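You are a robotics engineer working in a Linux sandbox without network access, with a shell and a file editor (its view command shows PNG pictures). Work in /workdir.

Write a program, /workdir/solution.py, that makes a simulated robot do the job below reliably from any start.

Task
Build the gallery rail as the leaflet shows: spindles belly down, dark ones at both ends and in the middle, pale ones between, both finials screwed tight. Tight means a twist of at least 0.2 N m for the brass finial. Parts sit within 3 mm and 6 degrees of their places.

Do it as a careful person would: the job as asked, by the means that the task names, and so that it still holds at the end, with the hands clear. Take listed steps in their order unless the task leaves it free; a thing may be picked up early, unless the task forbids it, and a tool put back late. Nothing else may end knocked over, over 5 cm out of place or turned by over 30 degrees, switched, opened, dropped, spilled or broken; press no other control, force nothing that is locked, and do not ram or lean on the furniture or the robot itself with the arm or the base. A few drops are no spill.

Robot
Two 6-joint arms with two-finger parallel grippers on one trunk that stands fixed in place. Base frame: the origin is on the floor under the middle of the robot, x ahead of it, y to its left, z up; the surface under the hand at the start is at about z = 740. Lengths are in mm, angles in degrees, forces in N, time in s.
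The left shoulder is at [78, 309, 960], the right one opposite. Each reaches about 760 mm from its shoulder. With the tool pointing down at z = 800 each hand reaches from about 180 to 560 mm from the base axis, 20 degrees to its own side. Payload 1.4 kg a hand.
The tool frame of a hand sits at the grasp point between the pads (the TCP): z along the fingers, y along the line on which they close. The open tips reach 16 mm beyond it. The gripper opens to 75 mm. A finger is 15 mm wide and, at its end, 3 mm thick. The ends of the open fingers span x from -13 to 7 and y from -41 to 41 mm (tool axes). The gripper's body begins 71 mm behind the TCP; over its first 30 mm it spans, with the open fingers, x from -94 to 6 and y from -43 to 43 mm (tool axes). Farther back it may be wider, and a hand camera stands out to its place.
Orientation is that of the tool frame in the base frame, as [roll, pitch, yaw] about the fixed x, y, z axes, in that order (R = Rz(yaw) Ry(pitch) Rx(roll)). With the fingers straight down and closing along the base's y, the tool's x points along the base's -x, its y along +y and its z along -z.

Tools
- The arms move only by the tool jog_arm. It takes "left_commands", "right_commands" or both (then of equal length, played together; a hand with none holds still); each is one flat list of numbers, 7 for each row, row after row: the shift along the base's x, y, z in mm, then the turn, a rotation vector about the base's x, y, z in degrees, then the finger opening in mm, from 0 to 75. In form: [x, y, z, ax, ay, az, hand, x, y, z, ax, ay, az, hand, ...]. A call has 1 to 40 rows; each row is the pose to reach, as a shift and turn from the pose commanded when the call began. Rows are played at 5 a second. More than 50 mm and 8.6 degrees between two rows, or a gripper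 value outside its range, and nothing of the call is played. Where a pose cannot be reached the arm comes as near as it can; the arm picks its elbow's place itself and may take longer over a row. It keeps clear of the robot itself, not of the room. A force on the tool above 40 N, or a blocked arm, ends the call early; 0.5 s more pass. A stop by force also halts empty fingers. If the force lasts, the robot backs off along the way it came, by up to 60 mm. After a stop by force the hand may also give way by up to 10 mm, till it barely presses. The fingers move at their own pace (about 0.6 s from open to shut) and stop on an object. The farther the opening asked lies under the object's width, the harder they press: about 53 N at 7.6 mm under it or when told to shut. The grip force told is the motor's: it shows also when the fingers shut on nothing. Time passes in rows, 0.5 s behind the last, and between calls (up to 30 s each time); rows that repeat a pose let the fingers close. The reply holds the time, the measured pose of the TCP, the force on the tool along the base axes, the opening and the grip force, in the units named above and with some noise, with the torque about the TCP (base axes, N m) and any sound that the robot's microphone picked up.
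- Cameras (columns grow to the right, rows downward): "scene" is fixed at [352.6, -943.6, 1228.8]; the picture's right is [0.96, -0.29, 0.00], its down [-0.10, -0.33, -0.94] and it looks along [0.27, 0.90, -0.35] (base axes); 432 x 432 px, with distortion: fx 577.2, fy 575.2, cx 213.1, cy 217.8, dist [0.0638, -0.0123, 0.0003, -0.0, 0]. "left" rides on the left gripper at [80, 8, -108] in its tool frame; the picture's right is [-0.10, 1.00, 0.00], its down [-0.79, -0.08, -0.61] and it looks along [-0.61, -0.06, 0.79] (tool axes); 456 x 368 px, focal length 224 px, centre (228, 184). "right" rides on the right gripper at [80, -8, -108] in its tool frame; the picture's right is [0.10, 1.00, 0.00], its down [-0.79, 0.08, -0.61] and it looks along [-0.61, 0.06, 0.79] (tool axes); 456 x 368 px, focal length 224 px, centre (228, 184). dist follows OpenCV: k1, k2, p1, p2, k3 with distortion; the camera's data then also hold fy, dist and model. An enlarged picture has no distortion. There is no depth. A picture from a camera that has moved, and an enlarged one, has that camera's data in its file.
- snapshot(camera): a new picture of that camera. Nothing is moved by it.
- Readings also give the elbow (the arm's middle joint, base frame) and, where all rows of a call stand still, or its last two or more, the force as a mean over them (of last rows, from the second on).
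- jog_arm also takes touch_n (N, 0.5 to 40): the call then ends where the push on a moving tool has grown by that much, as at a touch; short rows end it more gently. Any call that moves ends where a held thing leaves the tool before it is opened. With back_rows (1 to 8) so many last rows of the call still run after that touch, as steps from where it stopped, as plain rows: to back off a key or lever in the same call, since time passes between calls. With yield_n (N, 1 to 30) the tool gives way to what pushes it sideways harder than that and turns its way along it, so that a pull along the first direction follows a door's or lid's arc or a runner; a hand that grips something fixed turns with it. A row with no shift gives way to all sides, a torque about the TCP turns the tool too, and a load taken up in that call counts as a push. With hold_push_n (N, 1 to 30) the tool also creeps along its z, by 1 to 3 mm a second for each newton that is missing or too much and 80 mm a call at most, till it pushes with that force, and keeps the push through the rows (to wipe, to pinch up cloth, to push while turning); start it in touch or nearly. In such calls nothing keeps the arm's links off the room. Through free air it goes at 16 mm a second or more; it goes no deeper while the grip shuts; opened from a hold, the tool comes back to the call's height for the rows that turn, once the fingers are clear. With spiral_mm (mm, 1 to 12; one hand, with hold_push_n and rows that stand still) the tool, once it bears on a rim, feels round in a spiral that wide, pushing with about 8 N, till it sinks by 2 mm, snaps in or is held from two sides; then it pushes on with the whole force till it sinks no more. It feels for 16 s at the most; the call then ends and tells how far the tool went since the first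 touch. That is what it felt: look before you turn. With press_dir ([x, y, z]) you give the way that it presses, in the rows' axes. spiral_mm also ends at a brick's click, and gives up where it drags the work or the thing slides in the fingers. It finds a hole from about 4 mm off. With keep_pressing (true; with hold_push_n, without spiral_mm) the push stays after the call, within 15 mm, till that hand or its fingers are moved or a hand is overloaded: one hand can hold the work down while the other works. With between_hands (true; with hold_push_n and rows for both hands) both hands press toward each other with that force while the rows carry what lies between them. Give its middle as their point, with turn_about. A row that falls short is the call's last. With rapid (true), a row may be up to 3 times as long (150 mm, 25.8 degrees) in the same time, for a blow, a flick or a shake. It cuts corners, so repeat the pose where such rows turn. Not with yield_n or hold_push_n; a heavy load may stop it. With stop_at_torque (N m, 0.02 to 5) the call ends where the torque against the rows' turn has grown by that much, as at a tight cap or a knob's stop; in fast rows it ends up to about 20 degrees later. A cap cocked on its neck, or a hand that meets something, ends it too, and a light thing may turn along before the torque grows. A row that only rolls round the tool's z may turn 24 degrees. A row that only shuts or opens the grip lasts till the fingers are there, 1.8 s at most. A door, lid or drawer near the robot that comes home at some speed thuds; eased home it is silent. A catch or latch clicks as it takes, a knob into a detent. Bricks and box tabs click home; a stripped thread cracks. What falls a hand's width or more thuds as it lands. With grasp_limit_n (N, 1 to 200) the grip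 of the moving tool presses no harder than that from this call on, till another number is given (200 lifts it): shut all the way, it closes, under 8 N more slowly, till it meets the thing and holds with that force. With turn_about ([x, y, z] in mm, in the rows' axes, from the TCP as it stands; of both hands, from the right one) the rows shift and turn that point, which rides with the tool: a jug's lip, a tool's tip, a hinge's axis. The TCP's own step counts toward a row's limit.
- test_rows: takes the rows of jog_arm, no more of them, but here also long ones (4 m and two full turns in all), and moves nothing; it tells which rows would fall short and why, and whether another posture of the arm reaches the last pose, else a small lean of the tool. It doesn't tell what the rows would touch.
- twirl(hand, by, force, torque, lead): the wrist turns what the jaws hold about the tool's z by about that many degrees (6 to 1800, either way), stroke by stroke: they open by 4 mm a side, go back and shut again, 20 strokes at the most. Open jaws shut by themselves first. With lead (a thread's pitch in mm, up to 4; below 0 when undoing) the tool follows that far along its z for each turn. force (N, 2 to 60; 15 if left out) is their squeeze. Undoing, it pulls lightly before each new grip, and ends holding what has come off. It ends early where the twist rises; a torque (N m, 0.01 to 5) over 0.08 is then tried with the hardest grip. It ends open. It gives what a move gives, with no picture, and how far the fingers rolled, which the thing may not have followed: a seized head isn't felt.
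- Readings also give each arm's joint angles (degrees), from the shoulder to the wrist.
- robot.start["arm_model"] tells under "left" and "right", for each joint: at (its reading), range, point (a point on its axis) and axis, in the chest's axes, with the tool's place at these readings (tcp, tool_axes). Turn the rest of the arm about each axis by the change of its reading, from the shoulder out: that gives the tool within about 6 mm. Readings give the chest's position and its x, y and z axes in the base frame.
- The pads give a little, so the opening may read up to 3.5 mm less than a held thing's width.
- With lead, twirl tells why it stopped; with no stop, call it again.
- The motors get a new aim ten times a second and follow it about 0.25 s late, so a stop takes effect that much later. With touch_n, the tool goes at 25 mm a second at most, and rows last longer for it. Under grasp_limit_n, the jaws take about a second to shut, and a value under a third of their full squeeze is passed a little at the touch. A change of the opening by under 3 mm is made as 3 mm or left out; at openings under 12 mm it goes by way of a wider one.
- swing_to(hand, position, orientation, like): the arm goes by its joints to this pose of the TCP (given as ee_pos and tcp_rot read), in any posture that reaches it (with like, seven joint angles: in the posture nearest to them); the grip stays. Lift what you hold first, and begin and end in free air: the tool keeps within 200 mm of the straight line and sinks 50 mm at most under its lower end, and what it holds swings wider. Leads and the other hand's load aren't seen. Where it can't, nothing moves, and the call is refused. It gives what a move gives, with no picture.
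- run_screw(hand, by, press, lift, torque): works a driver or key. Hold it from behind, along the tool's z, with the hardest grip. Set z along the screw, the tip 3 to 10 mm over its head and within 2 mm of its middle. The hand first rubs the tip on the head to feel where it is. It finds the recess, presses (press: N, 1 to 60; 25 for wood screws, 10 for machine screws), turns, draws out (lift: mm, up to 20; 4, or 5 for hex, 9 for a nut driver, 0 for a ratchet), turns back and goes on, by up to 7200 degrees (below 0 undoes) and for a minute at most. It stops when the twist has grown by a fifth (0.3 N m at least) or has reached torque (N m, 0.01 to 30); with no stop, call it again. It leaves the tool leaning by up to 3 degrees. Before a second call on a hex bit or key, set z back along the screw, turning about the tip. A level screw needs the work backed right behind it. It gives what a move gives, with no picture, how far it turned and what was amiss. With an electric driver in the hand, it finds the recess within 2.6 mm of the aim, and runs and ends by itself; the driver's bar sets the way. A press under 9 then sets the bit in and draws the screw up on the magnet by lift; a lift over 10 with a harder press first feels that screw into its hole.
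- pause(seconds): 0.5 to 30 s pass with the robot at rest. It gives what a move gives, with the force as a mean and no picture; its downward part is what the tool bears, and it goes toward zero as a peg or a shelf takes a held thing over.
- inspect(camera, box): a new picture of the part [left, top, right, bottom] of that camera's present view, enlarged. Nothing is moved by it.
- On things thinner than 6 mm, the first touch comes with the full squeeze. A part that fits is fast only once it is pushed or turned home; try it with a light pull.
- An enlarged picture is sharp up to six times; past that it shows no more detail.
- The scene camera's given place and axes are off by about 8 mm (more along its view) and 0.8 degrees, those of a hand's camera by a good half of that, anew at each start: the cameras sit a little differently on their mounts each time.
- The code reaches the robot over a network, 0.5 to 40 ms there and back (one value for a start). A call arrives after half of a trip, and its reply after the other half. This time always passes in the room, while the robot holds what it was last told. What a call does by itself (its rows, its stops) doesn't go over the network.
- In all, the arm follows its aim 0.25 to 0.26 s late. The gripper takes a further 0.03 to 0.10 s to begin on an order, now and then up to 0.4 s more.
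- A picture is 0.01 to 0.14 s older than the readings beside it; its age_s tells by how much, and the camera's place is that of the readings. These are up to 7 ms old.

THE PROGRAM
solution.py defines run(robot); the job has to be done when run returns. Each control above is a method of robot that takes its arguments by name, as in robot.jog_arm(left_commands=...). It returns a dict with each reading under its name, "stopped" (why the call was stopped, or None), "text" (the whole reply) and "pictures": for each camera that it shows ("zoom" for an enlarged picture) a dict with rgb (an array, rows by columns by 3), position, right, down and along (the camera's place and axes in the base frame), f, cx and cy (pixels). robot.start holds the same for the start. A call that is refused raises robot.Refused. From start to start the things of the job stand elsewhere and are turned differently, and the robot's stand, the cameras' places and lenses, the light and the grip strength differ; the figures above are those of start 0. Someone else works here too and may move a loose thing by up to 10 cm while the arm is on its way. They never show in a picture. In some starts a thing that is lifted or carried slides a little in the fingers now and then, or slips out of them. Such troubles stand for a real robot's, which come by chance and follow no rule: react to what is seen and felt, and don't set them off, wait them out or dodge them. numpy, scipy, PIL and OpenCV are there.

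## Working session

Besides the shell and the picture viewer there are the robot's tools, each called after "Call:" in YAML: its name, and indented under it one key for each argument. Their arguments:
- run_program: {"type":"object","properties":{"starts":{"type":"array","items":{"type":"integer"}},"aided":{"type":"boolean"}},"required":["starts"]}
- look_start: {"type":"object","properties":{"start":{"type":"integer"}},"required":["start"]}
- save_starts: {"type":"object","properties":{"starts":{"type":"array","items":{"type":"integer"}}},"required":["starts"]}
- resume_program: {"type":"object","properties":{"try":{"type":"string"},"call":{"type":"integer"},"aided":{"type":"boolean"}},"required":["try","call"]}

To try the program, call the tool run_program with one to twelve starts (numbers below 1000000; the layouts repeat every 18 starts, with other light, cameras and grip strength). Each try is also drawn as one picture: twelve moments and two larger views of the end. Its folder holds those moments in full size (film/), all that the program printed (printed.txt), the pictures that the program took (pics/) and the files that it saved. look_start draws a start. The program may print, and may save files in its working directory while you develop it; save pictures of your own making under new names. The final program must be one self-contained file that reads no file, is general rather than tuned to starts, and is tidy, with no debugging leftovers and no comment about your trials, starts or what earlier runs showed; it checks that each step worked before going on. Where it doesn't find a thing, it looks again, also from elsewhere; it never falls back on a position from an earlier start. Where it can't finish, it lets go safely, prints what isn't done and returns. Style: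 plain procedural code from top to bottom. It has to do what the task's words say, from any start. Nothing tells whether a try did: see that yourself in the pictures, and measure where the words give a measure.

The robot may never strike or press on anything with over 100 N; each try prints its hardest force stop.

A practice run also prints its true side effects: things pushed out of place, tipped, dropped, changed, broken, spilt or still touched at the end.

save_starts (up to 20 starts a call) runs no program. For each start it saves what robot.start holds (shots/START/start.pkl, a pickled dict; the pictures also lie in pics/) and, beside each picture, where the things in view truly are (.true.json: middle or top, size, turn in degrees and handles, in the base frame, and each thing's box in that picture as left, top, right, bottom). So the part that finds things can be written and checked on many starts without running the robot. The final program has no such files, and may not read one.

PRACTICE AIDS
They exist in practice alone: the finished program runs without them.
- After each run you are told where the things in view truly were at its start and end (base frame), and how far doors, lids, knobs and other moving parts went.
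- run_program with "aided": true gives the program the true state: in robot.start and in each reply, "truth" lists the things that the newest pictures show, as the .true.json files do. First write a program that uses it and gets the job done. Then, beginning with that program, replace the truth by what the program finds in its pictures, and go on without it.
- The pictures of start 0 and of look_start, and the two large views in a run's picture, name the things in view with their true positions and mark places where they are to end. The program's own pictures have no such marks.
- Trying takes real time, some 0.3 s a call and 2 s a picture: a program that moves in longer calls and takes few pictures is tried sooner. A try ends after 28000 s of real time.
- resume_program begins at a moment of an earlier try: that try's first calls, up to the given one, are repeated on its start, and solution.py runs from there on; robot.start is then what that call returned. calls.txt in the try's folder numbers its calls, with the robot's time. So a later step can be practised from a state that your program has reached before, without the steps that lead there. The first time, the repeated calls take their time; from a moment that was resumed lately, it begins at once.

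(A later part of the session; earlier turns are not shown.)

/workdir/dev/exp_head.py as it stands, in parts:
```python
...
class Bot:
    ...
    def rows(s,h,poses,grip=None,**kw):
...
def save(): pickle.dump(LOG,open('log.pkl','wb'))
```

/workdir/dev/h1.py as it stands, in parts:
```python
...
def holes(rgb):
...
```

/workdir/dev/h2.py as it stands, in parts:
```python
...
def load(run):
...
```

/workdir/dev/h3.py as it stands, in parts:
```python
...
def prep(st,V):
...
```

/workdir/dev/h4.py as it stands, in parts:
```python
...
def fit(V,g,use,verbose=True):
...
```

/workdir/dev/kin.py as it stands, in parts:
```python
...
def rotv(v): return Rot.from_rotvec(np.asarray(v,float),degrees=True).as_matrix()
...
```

```bash
cd /workdir; cat $(ls -d runs/* | tail -1)/out.txt
```

```text
z15_1 [ 0.45 -1.3   3.21  0.02 -0.39 -0.11  0.07 -0.21  0.01] [0.52 0.53 0.81 0.09 0.12 0.11 0.06 0.06 0.08]
z15_3 [-0.15 -0.72  2.85 -0.   -0.37 -0.04  0.14 -0.21 -0.07] [0.36 0.46 0.94 0.04 0.12 0.11 0.07 0.03 0.06]
z10_5 [-0.54 -0.65  1.84  0.02 -0.24 -0.05  0.18 -0.14 -0.01] [0.33 0.3  0.86 0.05 0.14 0.09 0.06 0.04 0.07]
j1.2_1 [-1.88  0.81  1.74  0.16 -0.4   0.15  0.33  0.38  0.17] [0.44 0.42 0.64 0.04 0.06 0.18 0.19 0.11 0.13]
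j1.2_3 [-1.39  0.83  1.26  0.09 -0.25  0.04  0.31  0.26  0.13] [0.6  0.41 0.45 0.05 0.09 0.18 0.18 0.09 0.14]
j1.2_6 [-1.48  0.6   1.22  0.15 -0.27  0.07  0.29  0.34  0.18] [0.75 0.38 0.53 0.06 0.12 0.18 0.17 0.13 0.12]
dith [-0.46  0.55 -0.07 -0.04  0.02 -0.02  0.08 -0.01 -0.01] [0.52 0.43 0.55 0.05 0.07 0.16 0.14 0.1  0.1 ]
dith2 [-0.72  0.81 -0.95 -0.01  0.06  0.1  -0.01  0.1   0.  ] [0.62 0.49 0.62 0.05 0.07 0.15 0.15 0.1  0.13]
dithr [-0.56  0.59 -0.2  -0.05  0.    0.03  0.05  0.03  0.01] [0.47 0.27 0.43 0.03 0.1  0.12 0.13 0.08 0.07]
z15_1 [-0.39  1.62  2.04 -0.08 -0.29  0.01  0.23  0.2  -0.03] [0.73 0.66 1.35 0.08 0.13 0.15 0.06 0.   0.08]
z15_3 [-0.37  1.26  1.67 -0.05 -0.14 -0.11  0.27  0.2   0.04] [0.9  0.59 1.64 0.08 0.2  0.16 0.07 0.   0.11]
z10_5 [-0.93  1.05  1.22  0.02 -0.13 -0.06  0.29  0.2   0.05] [0.65 0.44 1.12 0.07 0.2  0.12 0.07 0.   0.09]
j1.2_1 [-1.73  0.28  2.1   0.17 -0.52  0.36  0.09  0.28  0.15] [0.79 0.36 0.58 0.05 0.08 0.16 0.12 0.06 0.07]
j1.2_3 [-1.51  0.53  1.79  0.15 -0.26  0.09  0.27  0.34  0.23] [0.86 0.34 0.56 0.06 0.08 0.16 0.17 0.07 0.07]
j1.2_6 [-1.52  0.34  1.44  0.16 -0.14 -0.04  0.34  0.32  0.26] [0.71 0.37 0.64 0.04 0.12 0.19 0.14 0.09 0.12]
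dith [-0.5   0.48 -0.21 -0.01  0.05 -0.01  0.05  0.1   0.04] [0.7  0.67 0.59 0.07 0.11 0.22 0.11 0.1  0.11]
dith2 [-0.57  0.31 -0.12  0.    0.09 -0.08  0.11  0.04  0.1 ] [0.54 0.55 0.77 0.08 0.11 0.16 0.15 0.07 0.08]
dithr [-0.52  0.01 -0.09  0.    0.05 -0.02  0.07  0.02  0.05] [0.4  0.32 0.43 0.05 0.08 0.17 0.12 0.09 0.11]
```

```bash
cd /workdir
cat > dev/g1.py <<'E'
from h4 import *
from PIL import Image
out=[];RES=[]
for run in ('runs/005_start4','runs/005_start7','runs/005_start22'):
    L=pickle.load(open(run+'/log.pkl','rb'))
    st,g,V=pickle.load(open(run+'/match.pkl','rb')); prep(st,V)
    V=[v for v in V if len(v['j'])>=.7*len(v['rays'])]
    x,Bs=fit(V,g,'Bgl',False); n=len(Bs[0])
    for k,h in enumerate(('left','right')):
        W=[v for v in V if v['h']==h]
        M=Rot.from_matrix(np.mean([v['R'].T@v['C'] for v in W],0)).as_matrix(); m=np.mean([v['R'].T@(v['c']-v['p']) for v in W],0)
        m=m+M@x[k*n+9:k*n+12]; M=M@rotv(x[k*n+6:k*n+9])
        P=[p for p in L[1:] if p['cam']==h and p['state'][h+'_finger_gap']>70]
        big=np.hstack([np.median([p['rgb'] for p in P if p['box'] and p['box'][0]==b],0) for b in (0,228)]).astype(np.uint8)
        full=np.std([p['rgb'].astype(float) for p in P if not p['box']],0).mean(2)
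        # rectify on the plane x=5 of the tool
        y,z=np.meshgrid(np.arange(-90,90,.125),np.arange(25,-70,-.125)); X=np.stack([np.full_like(y,5),y,z],-1)
        Y=(X-m)@M; u=Y[...,0]/Y[...,2];v=Y[...,1]/Y[...,2]
        im=cv2.remap(big,(u*448.1+456-.5).astype('f4'),(v*448.1+348-.5).astype('f4'),cv2.INTER_CUBIC)
        sd=cv2.remap(np.clip(full*5,0,255).astype('u1'),(u*224.1+228-.5).astype('f4'),(v*224.1+184-.5).astype('f4'),cv2.INTER_LINEAR)
        out.append(im[:320,320:1120]); 
        if len(out)==1: SD=sd
        gray=im.mean(2); rows=[]
        for zz in (14,12,10,6,2,-2,-6):
            r=gray[int((25-zz)*8)]; e=[]
            for sl in (slice(280,500),slice(940,1160)):
                s=r[sl]; t=(np.percentile(s,3)+np.percentile(s,80))/2; i=np.where(s<t)[0]; e+=[(i[0]+sl.start)/8-90,(i[-1]+sl.start)/8-90] if len(i) else [0,0]
            rows.append(e)
        print(run,h,'mount',m); RES.append(rows)
print(np.mean(RES,0)); print(np.std(RES,0))
for im in out:
    for zz in range(20,-16,-10): im[int((25-zz)*8),:]=[255,255,0]
    for yy in range(-40,41,10): im[:,int((yy+50)*8)]=[255,255,0]
A=np.vstack([np.hstack(out[i:i+2]) for i in (0,2)]); SD=np.dstack([SD]*3)
for zz in range(20,-70,-10): SD[int((25-zz)*8),:]=[255,255,0]
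for yy in range(-80,81,10): SD[:,int((yy+90)*8)]=[255,255,0]
Image.fromarray(np.vstack([A,np.pad(SD,((0,0),(80,80),(0,0)))])).resize((1200,1050)).save('out/a.png')
E
python3 dev/g1.py
```

```text
Bgl median px 0.166 90% 0.505 [ 0.15  0.01 -0.   -0.16 -0.01  0.01]
runs/005_start4 left mount [  77.12    5.36 -111.75]
runs/005_start4 right mount [  79.87   -7.09 -107.83]
Bgl median px 0.180 90% 0.712 [ 0.02  0.    0.06 -0.01 -0.01 -0.08]
runs/005_start7 left mount [  83.64    6.75 -111.76]
runs/005_start7 right mount [  74.71   -6.48 -109.11]
Bgl median px 0.201 90% 0.668 [ 0.09  0.01 -0.01 -0.1  -0.01  0.02]
runs/005_start22 left mount [  76.18    7.6  -101.71]
runs/005_start22 right mount [  75.52   -5.61 -104.86]
[[-44.83 -36.29  37.67  46.1 ]
 [-41.   -37.38  37.46  43.31]
 [-41.4  -36.56  36.65  41.15]
 [-42.12 -35.31  35.44  41.85]
 [-42.83 -34.06  34.15  42.52]
 [-43.54 -32.96  33.    43.25]
 [-44.25 -32.25  32.23  43.98]]
[[5.13 3.84 2.1  6.18]
 [1.35 0.79 0.87 5.17]
 [1.32 0.5  0.73 0.54]
 [1.33 0.59 0.72 0.58]
 [1.36 0.66 0.79 0.58]
 [1.38 0.77 0.97 0.58]
 [1.4  0.89 1.11 0.58]]
```

View /workdir/out/a.png

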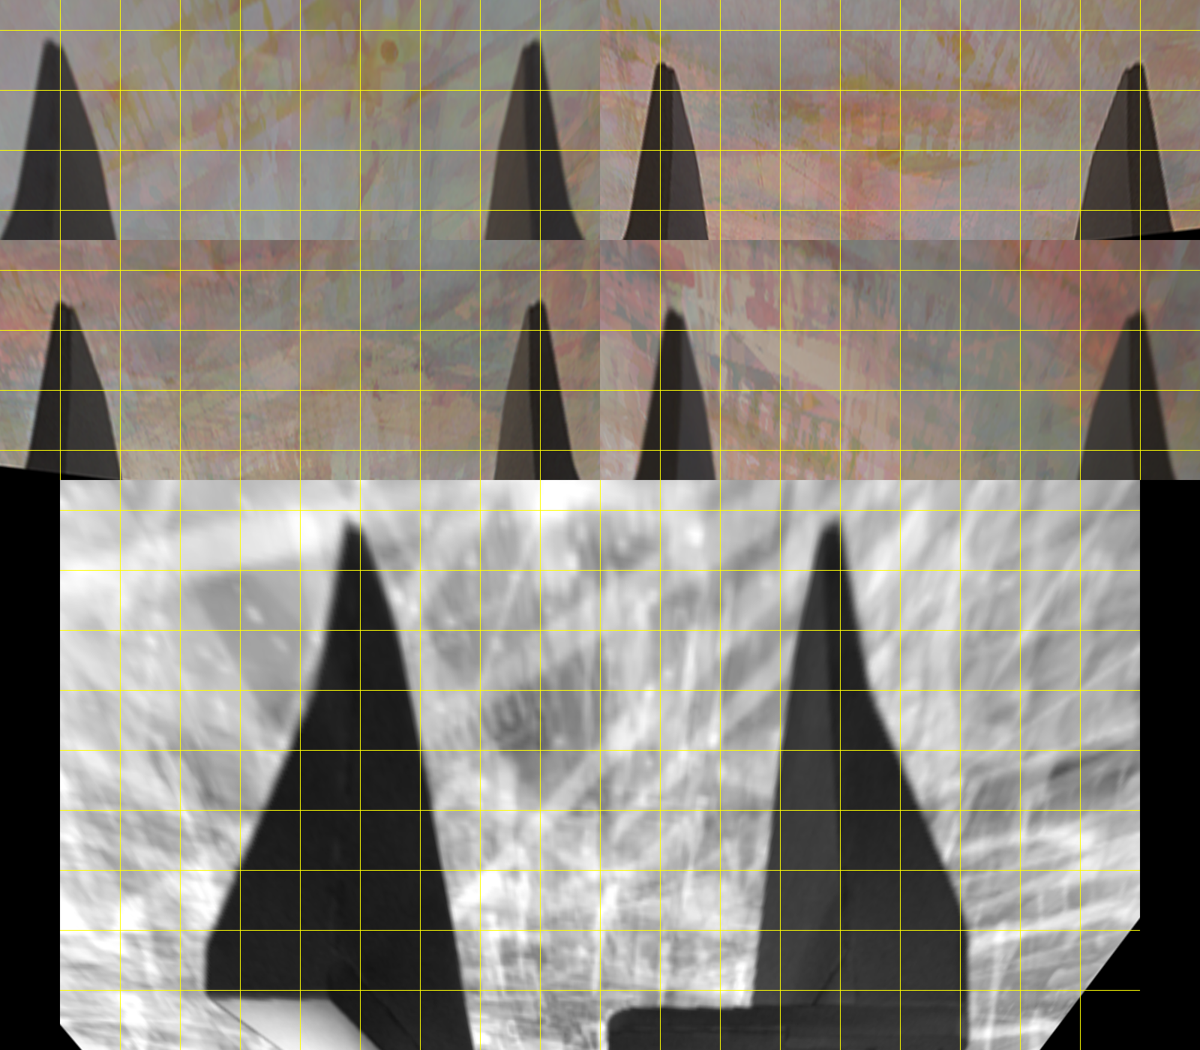

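```bash
cd /workdir; mkdir -p src; cat > src/00_head.py <<'E'
"""Builds the gallery rail: posts, spindles, top rail and finials, in the leaflet's order.

The arms' readings are off by some degrees, so each arm is first calibrated on the holes of the
two rails. All parts are then found, gripped and set in by fitting their outlines to pictures
from the hand cameras. Lengths are in mm, angles in degrees; a pose is (position, rotation).
"""
import itertools

import cv2
import numpy as np
from scipy import ndimage
from scipy.spatial.transform import Rotation

# ---------------------------------------------------------------- the kit and the robot

TABLE = 740.0
RAIL_LENGTH = 470.0
PITCH = 430.0 / 9
ROD_AT = 215.0
ROD_TOP = 855.0
SOCKETS = (np.arange(8) - 3.5) * PITCH
PATTERN = ["dark", "pale", "pale", "dark", "dark", "pale", "pale", "dark"]
BLOCK_SLOTS = (np.arange(4) - 1.5) * 44.0
TENON = 12.0
# Length, width and height of the boards, and the places and radii of their holes.
BOARD = {"bottom": (RAIL_LENGTH, 50.0, 18.0), "top": (RAIL_LENGTH, 32.0, 14.0), "block": (180.0, 56.0, 22.0)}
HOLES = {"bottom": [(s, 4.3) for s in SOCKETS],
         "top": [(-ROD_AT, 3.5)] + [(s, 4.3) for s in SOCKETS] + [(ROD_AT, 3.5)],
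         "block": []}
# Turned parts as (height, radius) from the lower end up.
PROFILE = {
    "spindle": [(0, 2.2), (2, 4), (12, 4), (12, 8), (20, 8), (23, 5.5), (32, 9), (36, 9), (56, 4.8), (61, 4.8),
                (63, 7), (65, 7), (67, 4.8), (70, 7), (82, 7), (82, 4), (92, 4), (94, 2.2)],
    "post": [(0, 12), (16, 12), (22, 9.5), (27, 12), (43, 12), (48, 9.5), (54, 12), (70, 12)],
    "finial": [(0, 9), (14, 9), (16, 13), (27, 13), (30, 10.5), (35, 1)],
    "rod": [(0, 3), (96, 3), (97, 2)]}

HANDS = ("left", "right")
SIDE = {"left": 1, "right": -1}
JOINTS = [0, 1, 3, 4, 5, 6]
LINK_MASS = [1.47, 0.98, 0.47, 0.4, 0.7]
# A finger's outline as (tool z, thickness, reach toward the tool's -x).
FINGER = [(15.5, 2.9, 4), (6, 4.6, 11), (-12, 7.6, 20), (-30, 15, 36), (-48, 23, 62), (-62, 23, 94)]
UP = np.array([0.0, 0.0, 1.0])
ZERO = np.zeros(3)


class Trouble(Exception):
    """A step that can't be finished."""


E
cat > src/10_geom.py <<'E'
# ---------------------------------------------------------------- geometry and kinematics

def turn(vector):
    return cv2.Rodrigues(np.radians(np.asarray(vector, float)))[0]


def turn_vector(rotation):
    return Rotation.from_matrix(rotation).as_rotvec(degrees=True)


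def unit(v):
    return v / (np.linalg.norm(v, axis=-1, keepdims=True) + 1e-12)


def yawed(angle):
    return turn([0, 0, angle])


def heading(v):
    return np.degrees(np.arctan2(v[1], v[0]))


def wrap(angle, period=360):
    return (angle + period / 2) % period - period / 2


def tool_rotation(yaw, pitch):
    """Fingers down, then leant forward by pitch, with 'forward' at the heading yaw."""
    return yawed(yaw) @ turn([0, -pitch, 0]) @ np.diag([-1.0, 1.0, -1.0])


def shortest_turn(a, b):
    """The rotation that takes the direction a to the direction b."""
    axis = np.cross(a, b)
    return turn(unit(axis) * np.degrees(np.arctan2(np.linalg.norm(axis), a @ b)))


def compose(a, b):
    return a[0] + a[1] @ b[0], a[1] @ b[1]


def inverse(a):
    return -a[1].T @ a[0], a[1].T


def shifted(pose, shift):
    return pose[0] + np.asarray(shift, float), pose[1]


def read_arm(start, hand):
    """The arm's model, its camera's mount and its still unknown errors."""
    model, picture = start["arm_model"][hand], start["pictures"][hand]
    chest = np.array(start["chest position"], float)
    tool = np.array(model["tcp"]) + chest, Rotation.from_matrix(np.array(model["tool_axes"]).T).as_matrix()
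    return {"at": np.array(model["at"])[JOINTS], "range": np.array(model["range"])[JOINTS], "tool": tool,
            "points": np.array(model["point"])[JOINTS] + chest, "axes": unit(np.array(model["axis"])[JOINTS]),
            "mount": compose(inverse(tool), picture_pose(picture)), "errors": ERROR_MEAN.copy()}


def picture_pose(picture):
    axes = np.array([picture["right"], picture["down"], picture["along"]], float).T
    return np.array(picture["position"], float), Rotation.from_matrix(axes).as_matrix()


def forward(arm, q):
    """The tool's pose and each joint's point and axis at the joint angles q."""
    shift, rotation, points, axes = ZERO, np.eye(3), [], []
    for point, axis, angle in zip(arm["points"], arm["axes"], q - arm["at"]):
        points.append(shift + rotation @ point)
        axes.append(rotation @ axis)
        step = turn(axis * angle)
        shift, rotation = shift + rotation @ (point - step @ point), rotation @ step
    return compose((shift, rotation), arm["tool"]), np.array(points), np.array(axes)


def solve_joints(arm, pose, q=None):
    """The joint angles for a pose, and how far they fall short of it."""
    q = np.array(arm["at"] if q is None else q, float)
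    for _ in range(40):
        (p, rotation), points, axes = forward(arm, q)
        miss = np.r_[pose[0] - p, 3 * turn_vector(pose[1] @ rotation.T)]
        jacobian = np.vstack([np.radians(np.cross(axes, p - points)).T, 3 * axes.T])
        step = np.linalg.solve(jacobian.T @ jacobian + 0.02 * np.eye(6), jacobian.T @ miss)
        new = np.clip(q + step * min(1, 25 / (np.abs(step).max() + 1e-9)), *arm["range"].T)
        if np.abs(new - q).max() < 0.002:
            break
        q = new
    return q, np.linalg.norm(miss)


# An arm's errors: 6 joint offsets, 4 sags per N m, the base's shift and tilt, the camera's shift and turn.
ERROR_MEAN = np.r_[np.zeros(6), 0.06, 0.05, 0.35, 0.5, np.zeros(11)]
ERROR_SPREAD = np.r_[1, 1.2, 1.2, 3.5, 3, 3, 0.04, 0.06, 0.15, 0.4, 15, 6, 4, 0.3, 0.3, 4, 4, 4, 0.5, 0.5, 0.5]


def gravity_torques(arm, q):
    (_, rotation), points, axes = forward(arm, q)
    centres = np.array([(points[1] + points[2]) / 2, (points[2] + points[3]) / 2, points[3], points[4],
                        points[5] + 50 * rotation[:, 2]])
    weights = np.outer(LINK_MASS, -0.00981 * UP)
    return np.array([np.cross(centres[i - 1:] - points[i], weights[i - 1:]).sum(0) @ axes[i] for i in range(1, 5)])


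def joint_errors(arm, q):
    return arm["errors"][:6] + np.r_[0, arm["errors"][6:10] * gravity_torques(arm, q), 0]


def base_error(arm):
    tilt = turn(np.r_[arm["errors"][13:15], 0])
    return arm["errors"][10:13] + arm["points"][0] - tilt @ arm["points"][0], tilt


def true_tool(arm, q):
    """Where the tool truly is when its motors read q."""
    return compose(base_error(arm), forward(arm, q + joint_errors(arm, q))[0])


def true_mount(arm):
    return compose(arm["mount"], (arm["errors"][15:18], turn(arm["errors"][18:21])))


def joints_for(arm, pose, q=None):
    """The motor angles that bring the tool truly to a pose, and their room to the joints' ends."""
    free = dict(arm, range=arm["range"] + [-8, 8])
    q, miss = solve_joints(free, compose(inverse(base_error(arm)), pose), q)
    q = q - joint_errors(arm, q - joint_errors(arm, q))
    low, high = arm["range"].T + [[0, 0, 22, 0, 0, 0], [0, 0, 0, 0, 0, 0]]
    return q, min((q - low).min(), (high - q).min()) if miss < 0.3 else -10 - miss


E
cat > src/20_edges.py <<'E'
# ---------------------------------------------------------------- outlines and edge fitting

def project(view, points):
    """Pixel places of points, and their depths."""
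    local = (points - view["camera"][0]) @ view["camera"][1]
    depth = np.maximum(local[..., 2:], 1.0)
    return local[..., :2] / depth * view["f"] + view["centre"], depth[..., 0]


def on_plane(view, pixels, height):
    """Where the rays through these pixels meet a level plane."""
    rays = np.c_[(pixels - view["centre"]) / view["f"], np.ones(len(pixels))] @ view["camera"][1].T
    return view["camera"][0] + rays * ((height - view["camera"][0][2]) / np.minimum(rays[:, 2], -1e-3))[:, None]


def sample(image, pixels):
    """Bilinear values of an image at pixel places; zero outside it."""
    flat = pixels.reshape(-1, 2).astype(np.float32)
    grid = np.pad(flat, ((0, -len(flat) % 256 or 256), (0, 0))).reshape(-1, 256, 2)
    values = cv2.remap(image, grid, None, cv2.INTER_LINEAR)
    return values.reshape(-1, *image.shape[2:])[:len(flat)].reshape(*pixels.shape[:-1], *image.shape[2:])


def finger_corners(gap, side):
    return np.array([[x, side * (gap / 2 + y), z] for z, thick, reach in FINGER
                     for x, y in ((6, 0), (6, thick), (-reach, 0), (-reach, 0.6 * thick))])


def free_mask(view):
    """1 where the picture isn't covered by the gripper itself."""
    if "free" not in view:
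        mask = np.ones(view["rgb"].shape[:2], np.uint8)
        solids = [np.array(list(itertools.product((-94, 9), (-64, 64), (-130, -61))), float)]
        for side in (-1, 1):
            corners = finger_corners(view["gap"], side)
            solids += [corners[i:i + 8] for i in range(0, len(corners) - 4, 4)]
        for solid in solids:
            pixels = project(view, view["tool"][0] + solid @ view["tool"][1].T)[0]
            cv2.fillConvexPoly(mask, cv2.convexHull(np.clip(pixels, -9000, 9000).round().astype(np.int32)), 0)
        grow = 2 * int(1 + view["f"] / 250) + 1
        view["free"] = cv2.erode(mask, np.ones((grow, grow), np.uint8), borderValue=0).astype(np.float32)
    return view["free"]


def edge_tensor(view, blur):
    """Products of the colour gradients (xx, xy, yy), weighing hue more than shade."""
    if ("edges", blur) not in view:
        log = np.log(cv2.GaussianBlur(view["rgb"].astype(np.float32), (0, 0), blur) + 20)
        colour = np.dstack([1.6 * (log[..., 0] - log[..., 2]), 2 * (log[..., 0] - log[..., 1]), log.mean(2)])
        dx, dy = (cv2.Scharr(colour, -1, *way, scale=(blur + 0.5) / 32) for way in ((1, 0), (0, 1)))
        view["edges", blur] = np.dstack([(dx * dx).sum(2), (dx * dy).sum(2), (dy * dy).sum(2)])
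    return view["edges", blur]


def edge_response(view, blur, pixels, normals):
    """The strength of the edge across each normal, and how much (0 to 1) it looks like an outline."""
    xx, xy, yy = np.moveaxis(sample(edge_tensor(view, blur), pixels), -1, 0)
    nx, ny = normals[..., 0], normals[..., 1]
    across = np.maximum(xx * nx * nx + 2 * xy * nx * ny + yy * ny * ny, 0)
    return np.sqrt(across), across / (across + 5 * np.maximum(xx + yy - across, 0) + 0.03 ** 2)


def turned_outline(kind, eye):
    """Points and tangents of a turned part's outline, seen from eye; all in the part's own frame."""
    profile = np.array(PROFILE[kind], float)
    closed = np.vstack([[profile[0, 0], 0], profile, [profile[-1, 0], 0]])
    away, toward = np.hypot(eye[0], eye[1]) + 1e-6, np.arctan2(eye[1], eye[0])
    dh, dr = np.diff(closed, axis=0).T
    grazing = (closed[:-1, 1] * dh + dr * (eye[2] - closed[:-1, 0])) / (away * np.maximum(dh, 1e-6))
    angles = np.arccos(np.clip(grazing, -1, 1))
    rows = []
    for i, (h, r) in enumerate(closed[:-1]):
        if abs(grazing[i]) < 1:
            count = max(1, int(np.hypot(dh[i], dr[i]) / 1.2))
            rows += [(h + t * dh[i], r + t * dr[i], angles[i], dh[i], dr[i], 0) for t in (np.arange(count) + 0.5) / count]
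        if i and dh[i - 1] * dr[i] < dh[i] * dr[i - 1]:
            count = int(abs(angles[i] - angles[i - 1]) * r / 0.8 + 0.5)
            rows += [(h, r, angles[i - 1] + (k + 0.5) / count * (angles[i] - angles[i - 1]), 0, 0, 1) for k in range(count)]
    h, r, angle, up, out, around = np.tile(np.array(rows), (2, 1)).T
    angle = toward + angle * np.repeat([1, -1], len(rows))
    cos, sin = np.cos(angle), np.sin(angle)
    points = np.c_[r * cos, r * sin, h]
    tangents = unit(np.c_[out * cos - around * sin, out * sin + around * cos, up])
    seen = ~hidden_by_turned(kind, points, eye, -0.12)
    return points[seen], tangents[seen]


def hidden_by_turned(kind, points, eye, grow):
    """Whether a turned part, grown by some mm, lies between points and the eye (in the part's frame)."""
    heights, radii = np.array(PROFILE[kind], float).T
    rays = unit(eye - points)
    nearest = np.clip(-(points[:, :2] * rays[:, :2]).sum(1) / ((rays[:, :2] ** 2).sum(1) + 1e-9), 0, 300)
    steps = np.maximum(nearest[:, None] + np.arange(-30, 40, 1.5), 0.7)
    path = points[:, None] + steps[..., None] * rays[:, None]
    radius = np.interp(path[..., 2], heights + 1e-6 * np.arange(len(heights)), radii + grow, -1, -1)
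    return (np.hypot(path[..., 0], path[..., 1]) < radius).any(1)


def board_outline(kind, eye):
    """Points and tangents of a board's top edges, its upright corners and the rims of its holes."""
    length, width, height = BOARD[kind]
    corners = np.array([[1, 1, 0], [-1, 1, 0], [-1, -1, 0], [1, -1, 0]]) * [length / 2, width / 2, 0]
    lines, facing = [], []
    for a, b in zip(corners, np.roll(corners, -1, 0)):
        lines.append((a + height * UP, b + height * UP))
        facing.append((eye - a) @ unit(a + b) > 0)
    lines += [(a, a + height * UP) for i, a in enumerate(corners) if facing[i] != facing[i - 1]]
    points, tangents = [], []
    for a, b in lines:
        size = np.linalg.norm(b - a)
        count = int(size / (4 if size > 100 else 2))
        points.append(a + np.outer((np.arange(count) + 0.5) / count, b - a))
        tangents.append(np.tile(unit(b - a), (count, 1)))
    angle = np.linspace(0, 2 * np.pi, 20, endpoint=False)
    for place, radius in HOLES[kind]:
        points.append(np.c_[place + radius * np.cos(angle), radius * np.sin(angle), np.full(20, height)])
        tangents.append(np.c_[-np.sin(angle), np.cos(angle), np.zeros(20)])
    return np.vstack(points), np.vstack(tangents)


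def fingertip_outline(side):
    """Points and tangents along the end of a fully open finger, in the tool's frame."""
    corners = np.array([[5, 44.1, -6], [5, 40.3, 15.5], [5, 38.0, 15.5], [5, 36.6, 10]]) * [1, side, 1]
    lines = [(a, b, (np.arange(n) + 1) / (n + 1)) for a, b, n in zip(corners, corners[1:], (24, 7, 6))]
    return (np.vstack([a + np.outer(t, b - a) for a, b, t in lines]),
            np.vstack([np.tile(unit(b - a), (len(t), 1)) for a, b, t in lines]))


def hidden_by(kind, pose, points, eye):
    """Whether a part at a pose lies between points and the eye."""
    points, eye = (points - pose[0]) @ pose[1], (eye - pose[0]) @ pose[1]
    if kind in PROFILE:
        return hidden_by_turned(kind, points, eye, 1.0)
    length, width, height = BOARD[kind]
    ends = [(np.array(corner) - points) / (eye - points + 1e-9)
            for corner in ([-length / 2 - 1, -width / 2 - 1, 0], [length / 2 + 1, width / 2 + 1, height])]
    enter, leave = np.minimum(*ends).max(1), np.maximum(*ends).min(1)
    return (enter < leave) & (leave > 0.01) & (enter < 1)


def visible_outline(view, kind, pose, others):
    """The outline's points that the view shows, and the outline's normals there in the picture."""
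    eye = view["camera"][0]
    if kind in (-1, 1):
        points, tangents = fingertip_outline(kind)
    else:
        points, tangents = (turned_outline if kind in PROFILE else board_outline)(kind, (eye - pose[0]) @ pose[1])
    points, tangents = pose[0] + points @ pose[1].T, tangents @ pose[1].T
    pixels, depth = project(view, points)
    seen = (depth > 20) & ((sample(free_mask(view), pixels) > 0.9) | (kind in (-1, 1)))
    for other, other_pose in others:
        if seen.any():
            seen[seen] = ~hidden_by(other, other_pose, points[seen], eye)
    along = unit(project(view, points + 0.1 * tangents)[0] - pixels)
    return points[seen], np.c_[along[:, 1], -along[:, 0]][seen]


def slide(direction, spread, search=0):
    """A freedom of a fitted part: a shift, with its expected size and the range that is searched."""
    return {"shift": np.asarray(direction, float), "axis": ZERO, "about": ZERO, "spread": spread, "search": search}


def swivel(axis, about, spread, search=0):
    """A freedom of a fitted part: a turn about a point."""
    return {"shift": ZERO, "axis": np.asarray(axis, float), "about": about, "spread": spread, "search": search}


def displaced(pose, freedoms, amounts):
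    for freedom, amount in zip(freedoms[::-1], amounts[::-1]):
        rotation = turn(freedom["axis"] * amount)
        pose = compose((freedom["shift"] * amount + freedom["about"] - rotation @ freedom["about"], rotation), pose)
    return pose


def motions(points, freedoms, amounts):
    """How each point moves for one unit of each freedom."""
    shift = sum(f["shift"] * a for f, a in zip(freedoms, amounts))
    return np.array([f["shift"] + np.radians(np.cross(f["axis"], points - f["about"] - shift)) for f in freedoms])


def search_outline(views, kind, pose, freedoms, others):
    """The amounts of the freedoms, out of a grid, at which the outline lies best on edges."""
    none = np.zeros(len(freedoms))
    parts = [(view, *visible_outline(view, kind, pose, others)) for view in views]
    parts = [(view, points[::1 + len(points) // 150], normals[::1 + len(points) // 150])
             for view, points, normals in parts if len(points) > 3]
    if not parts:
        return none
    rates = np.max([np.linalg.norm(project(view, points + motions(points, freedoms, none))[0]
                                   - project(view, points)[0], axis=2).mean(1) for view, points, _ in parts], axis=0)
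    ranges = np.array([f["search"] for f in freedoms], float)
    step = 2.5
    while np.prod(2 * np.ceil(ranges * rates / step) + 1) > 6000:
        step *= 1.2
    grid = np.array(list(itertools.product(*[np.linspace(-r, r, 2 * int(np.ceil(r * rate / step)) + 1)
                                             for r, rate in zip(ranges, rates)])))
    score = 0
    for view, points, normals in parts:
        pixels = project(view, points + np.tensordot(grid, motions(points, freedoms, none), 1))[0]
        score = score + edge_response(view, max(1.5, round(step / 2)), pixels, normals)[1].sum(1)
    return grid[np.argmax(score * (1 - 0.04 * ((grid / (ranges + 1e-9)) ** 2).sum(1)))]


def edge_offsets(view, pixels, normals, reach):
    """For each outline point the way to the best edge along its normal, and that edge's quality."""
    offsets = np.arange(-reach, reach + 0.1, 0.5)
    strength, quality = edge_response(view, 1.0, pixels[:, None] + offsets[:, None] * normals[:, None], normals[:, None])
    peak = (strength[:, 1:-1] >= strength[:, :-2]) & (strength[:, 1:-1] > strength[:, 2:])
    merit = peak * (quality * np.sqrt(strength) * np.exp(-0.5 * (offsets / (0.7 * reach)) ** 2))[:, 1:-1]
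    rows, best = np.arange(len(pixels)), merit.argmax(1) + 1
    low, mid, high = (strength[rows, np.clip(best + k, 0, len(offsets) - 1)] for k in (-2, 0, 2))
    between = np.clip(0.5 * (low - high) / np.minimum(low - 2 * mid + high, -1e-9), -0.5, 0.5)
    return offsets[best] + between, quality[rows, best] * (merit.max(1) > 0)


def fit_outline(views, kind, pose, freedoms, others=()):
    """Fits a part to the views' edges. Gives its pose, the share of its outline found, and the points found."""
    amounts = search_outline(views, kind, pose, freedoms, others)
    prior = np.diag([f["spread"] ** -2.0 for f in freedoms])
    found = total = 0
    for reach in (7, 5, 4, 3, 3, 2.5, 2.5):
        normal, right, found, total = prior.copy(), -prior @ amounts, 0, 0
        for view in views:
            points, normals = visible_outline(view, kind, displaced(pose, freedoms, amounts), others)
            if len(points):
                pixels = project(view, points)[0]
                offsets, quality = edge_offsets(view, pixels, normals, reach)
                rates = ((project(view, points + 0.01 * motions(points, freedoms, amounts))[0] - pixels) * normals).sum(2) * 100
                weights = quality / (1 + (offsets / (0.3 * reach)) ** 2) ** 2
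                normal += (rates * weights) @ rates.T
                right += (rates * weights) @ offsets
                found, total = found + ((quality > 0.4) & (np.abs(offsets) < 1.5)).sum(), total + len(points)
        amounts = amounts + np.linalg.solve(normal, right)
    return displaced(pose, freedoms, amounts), found / max(total, 1), found


E
cat > dev/lib.py <<'E'
import glob,pickle,sys,time
for _f in sorted(glob.glob('/workdir/src/*.py')): exec(compile(open(_f).read(),_f,'exec'))
from PIL import Image
np.set_printoptions(precision=2,suppress=True,linewidth=170)
def draw(view,items,scale=2,others=()):
    im=cv2.resize(np.ascontiguousarray(view['rgb']),None,fx=scale,fy=scale,interpolation=cv2.INTER_CUBIC)
    for k,(kind,pose) in enumerate(items):
        pts,_=visible_outline(view,kind,pose,others)
        for u in project(view,pts)[0]: cv2.circle(im,tuple(int(x) for x in np.round(((u+.5)*scale-.5)*16)),12,[(0,255,0),(255,0,255),(0,255,255),(255,255,0)][k%4],-1,cv2.LINE_AA,4)
    return im
def sheet(ims,out,cols=3):
    h=max(i.shape[0] for i in ims);w=max(i.shape[1] for i in ims);M=np.zeros((h*((len(ims)+cols-1)//cols),w*cols,3),np.uint8)
    for k,i in enumerate(ims): M[k//cols*h:k//cols*h+i.shape[0],k%cols*w:k%cols*w+i.shape[1]]=i
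    Image.fromarray(M).save(out)
E
cat > dev/p1.py <<'E'
exec(open('dev/lib.py').read())
L=pickle.load(open('runs/008_start8/log.pkl','rb'))
ims=[];S=[]
for p in L[1:]:
    if p['cam']!='scene': continue
    t=p['tag']; kind=t['name'].split()[-1]
    v=dict(rgb=p['rgb'],f=p['f'],centre=np.array([p['cx'],p['cy']])-.5,camera=picture_pose(p),free=np.ones(p['rgb'].shape[:2],'f4'))
    R=yawed(t['yaw'])@turn([0,t['tilt'],0]); pose=(np.array(t['centre'])-R[:,2]*t['size'][2]/2,R)
    C=v['camera'][1]; c=np.array(t['centre'])
    fr=[slide(C[:,0],20,14),slide(C[:,1],20,14),slide(C[:,2],5),swivel(C[:,2],c,1),swivel(C[:,0],c,.5)]
    if kind=='finial':
        best=None
        for yaw in range(0,360,20):
            R=yawed(yaw)@turn([0,90,0]); r=fit_outline([v],kind,(c-R[:,2]*17.5,R),fr[:3]+[swivel(UP,c,20)])
            if best is None or r[1]>best[1]: best=r
        r=best; print(heading(r[0][1][:,2]),t['yaw'])
    else: r=fit_outline([v],kind,pose,fr)
    print(kind,r[0][0]-pose[0],r[1:]); S.append((v,kind,r[0]))
    u=project(v,r[0][0]+r[0][1][:,2]*t['size'][2]/2)[0]; im=draw(v,[(kind,r[0])],3); x0=int(np.clip(u[0]*3-(150 if kind!='finial' else 300),0,900))
    ims.append(im[90:1250,x0:x0+(300 if kind!='finial' else 560)])
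Image.fromarray(np.hstack([ims[0],ims[1],ims[4],ims[5]])).save('out/a.png')
E
python3 dev/p1.py
```

```text
post [-5.18  2.27  7.09] (np.float64(0.9517543859649122), np.int64(217))
spindle [-5.61  0.82  5.73] (np.float64(0.7480916030534351), np.int64(196))
spindle [-3.8   2.82  3.29] (np.float64(0.7480916030534351), np.int64(196))
spindle [-6.43 -0.33  5.6 ] (np.float64(0.767175572519084), np.int64(201))
spindle [-2.82  3.47  3.85] (np.float64(0.7692307692307693), np.int64(200))
-63.732626250412864 -61.0
finial [ 1.12  5.8  -0.86] (np.float64(0.6986301369863014), np.int64(102))
```

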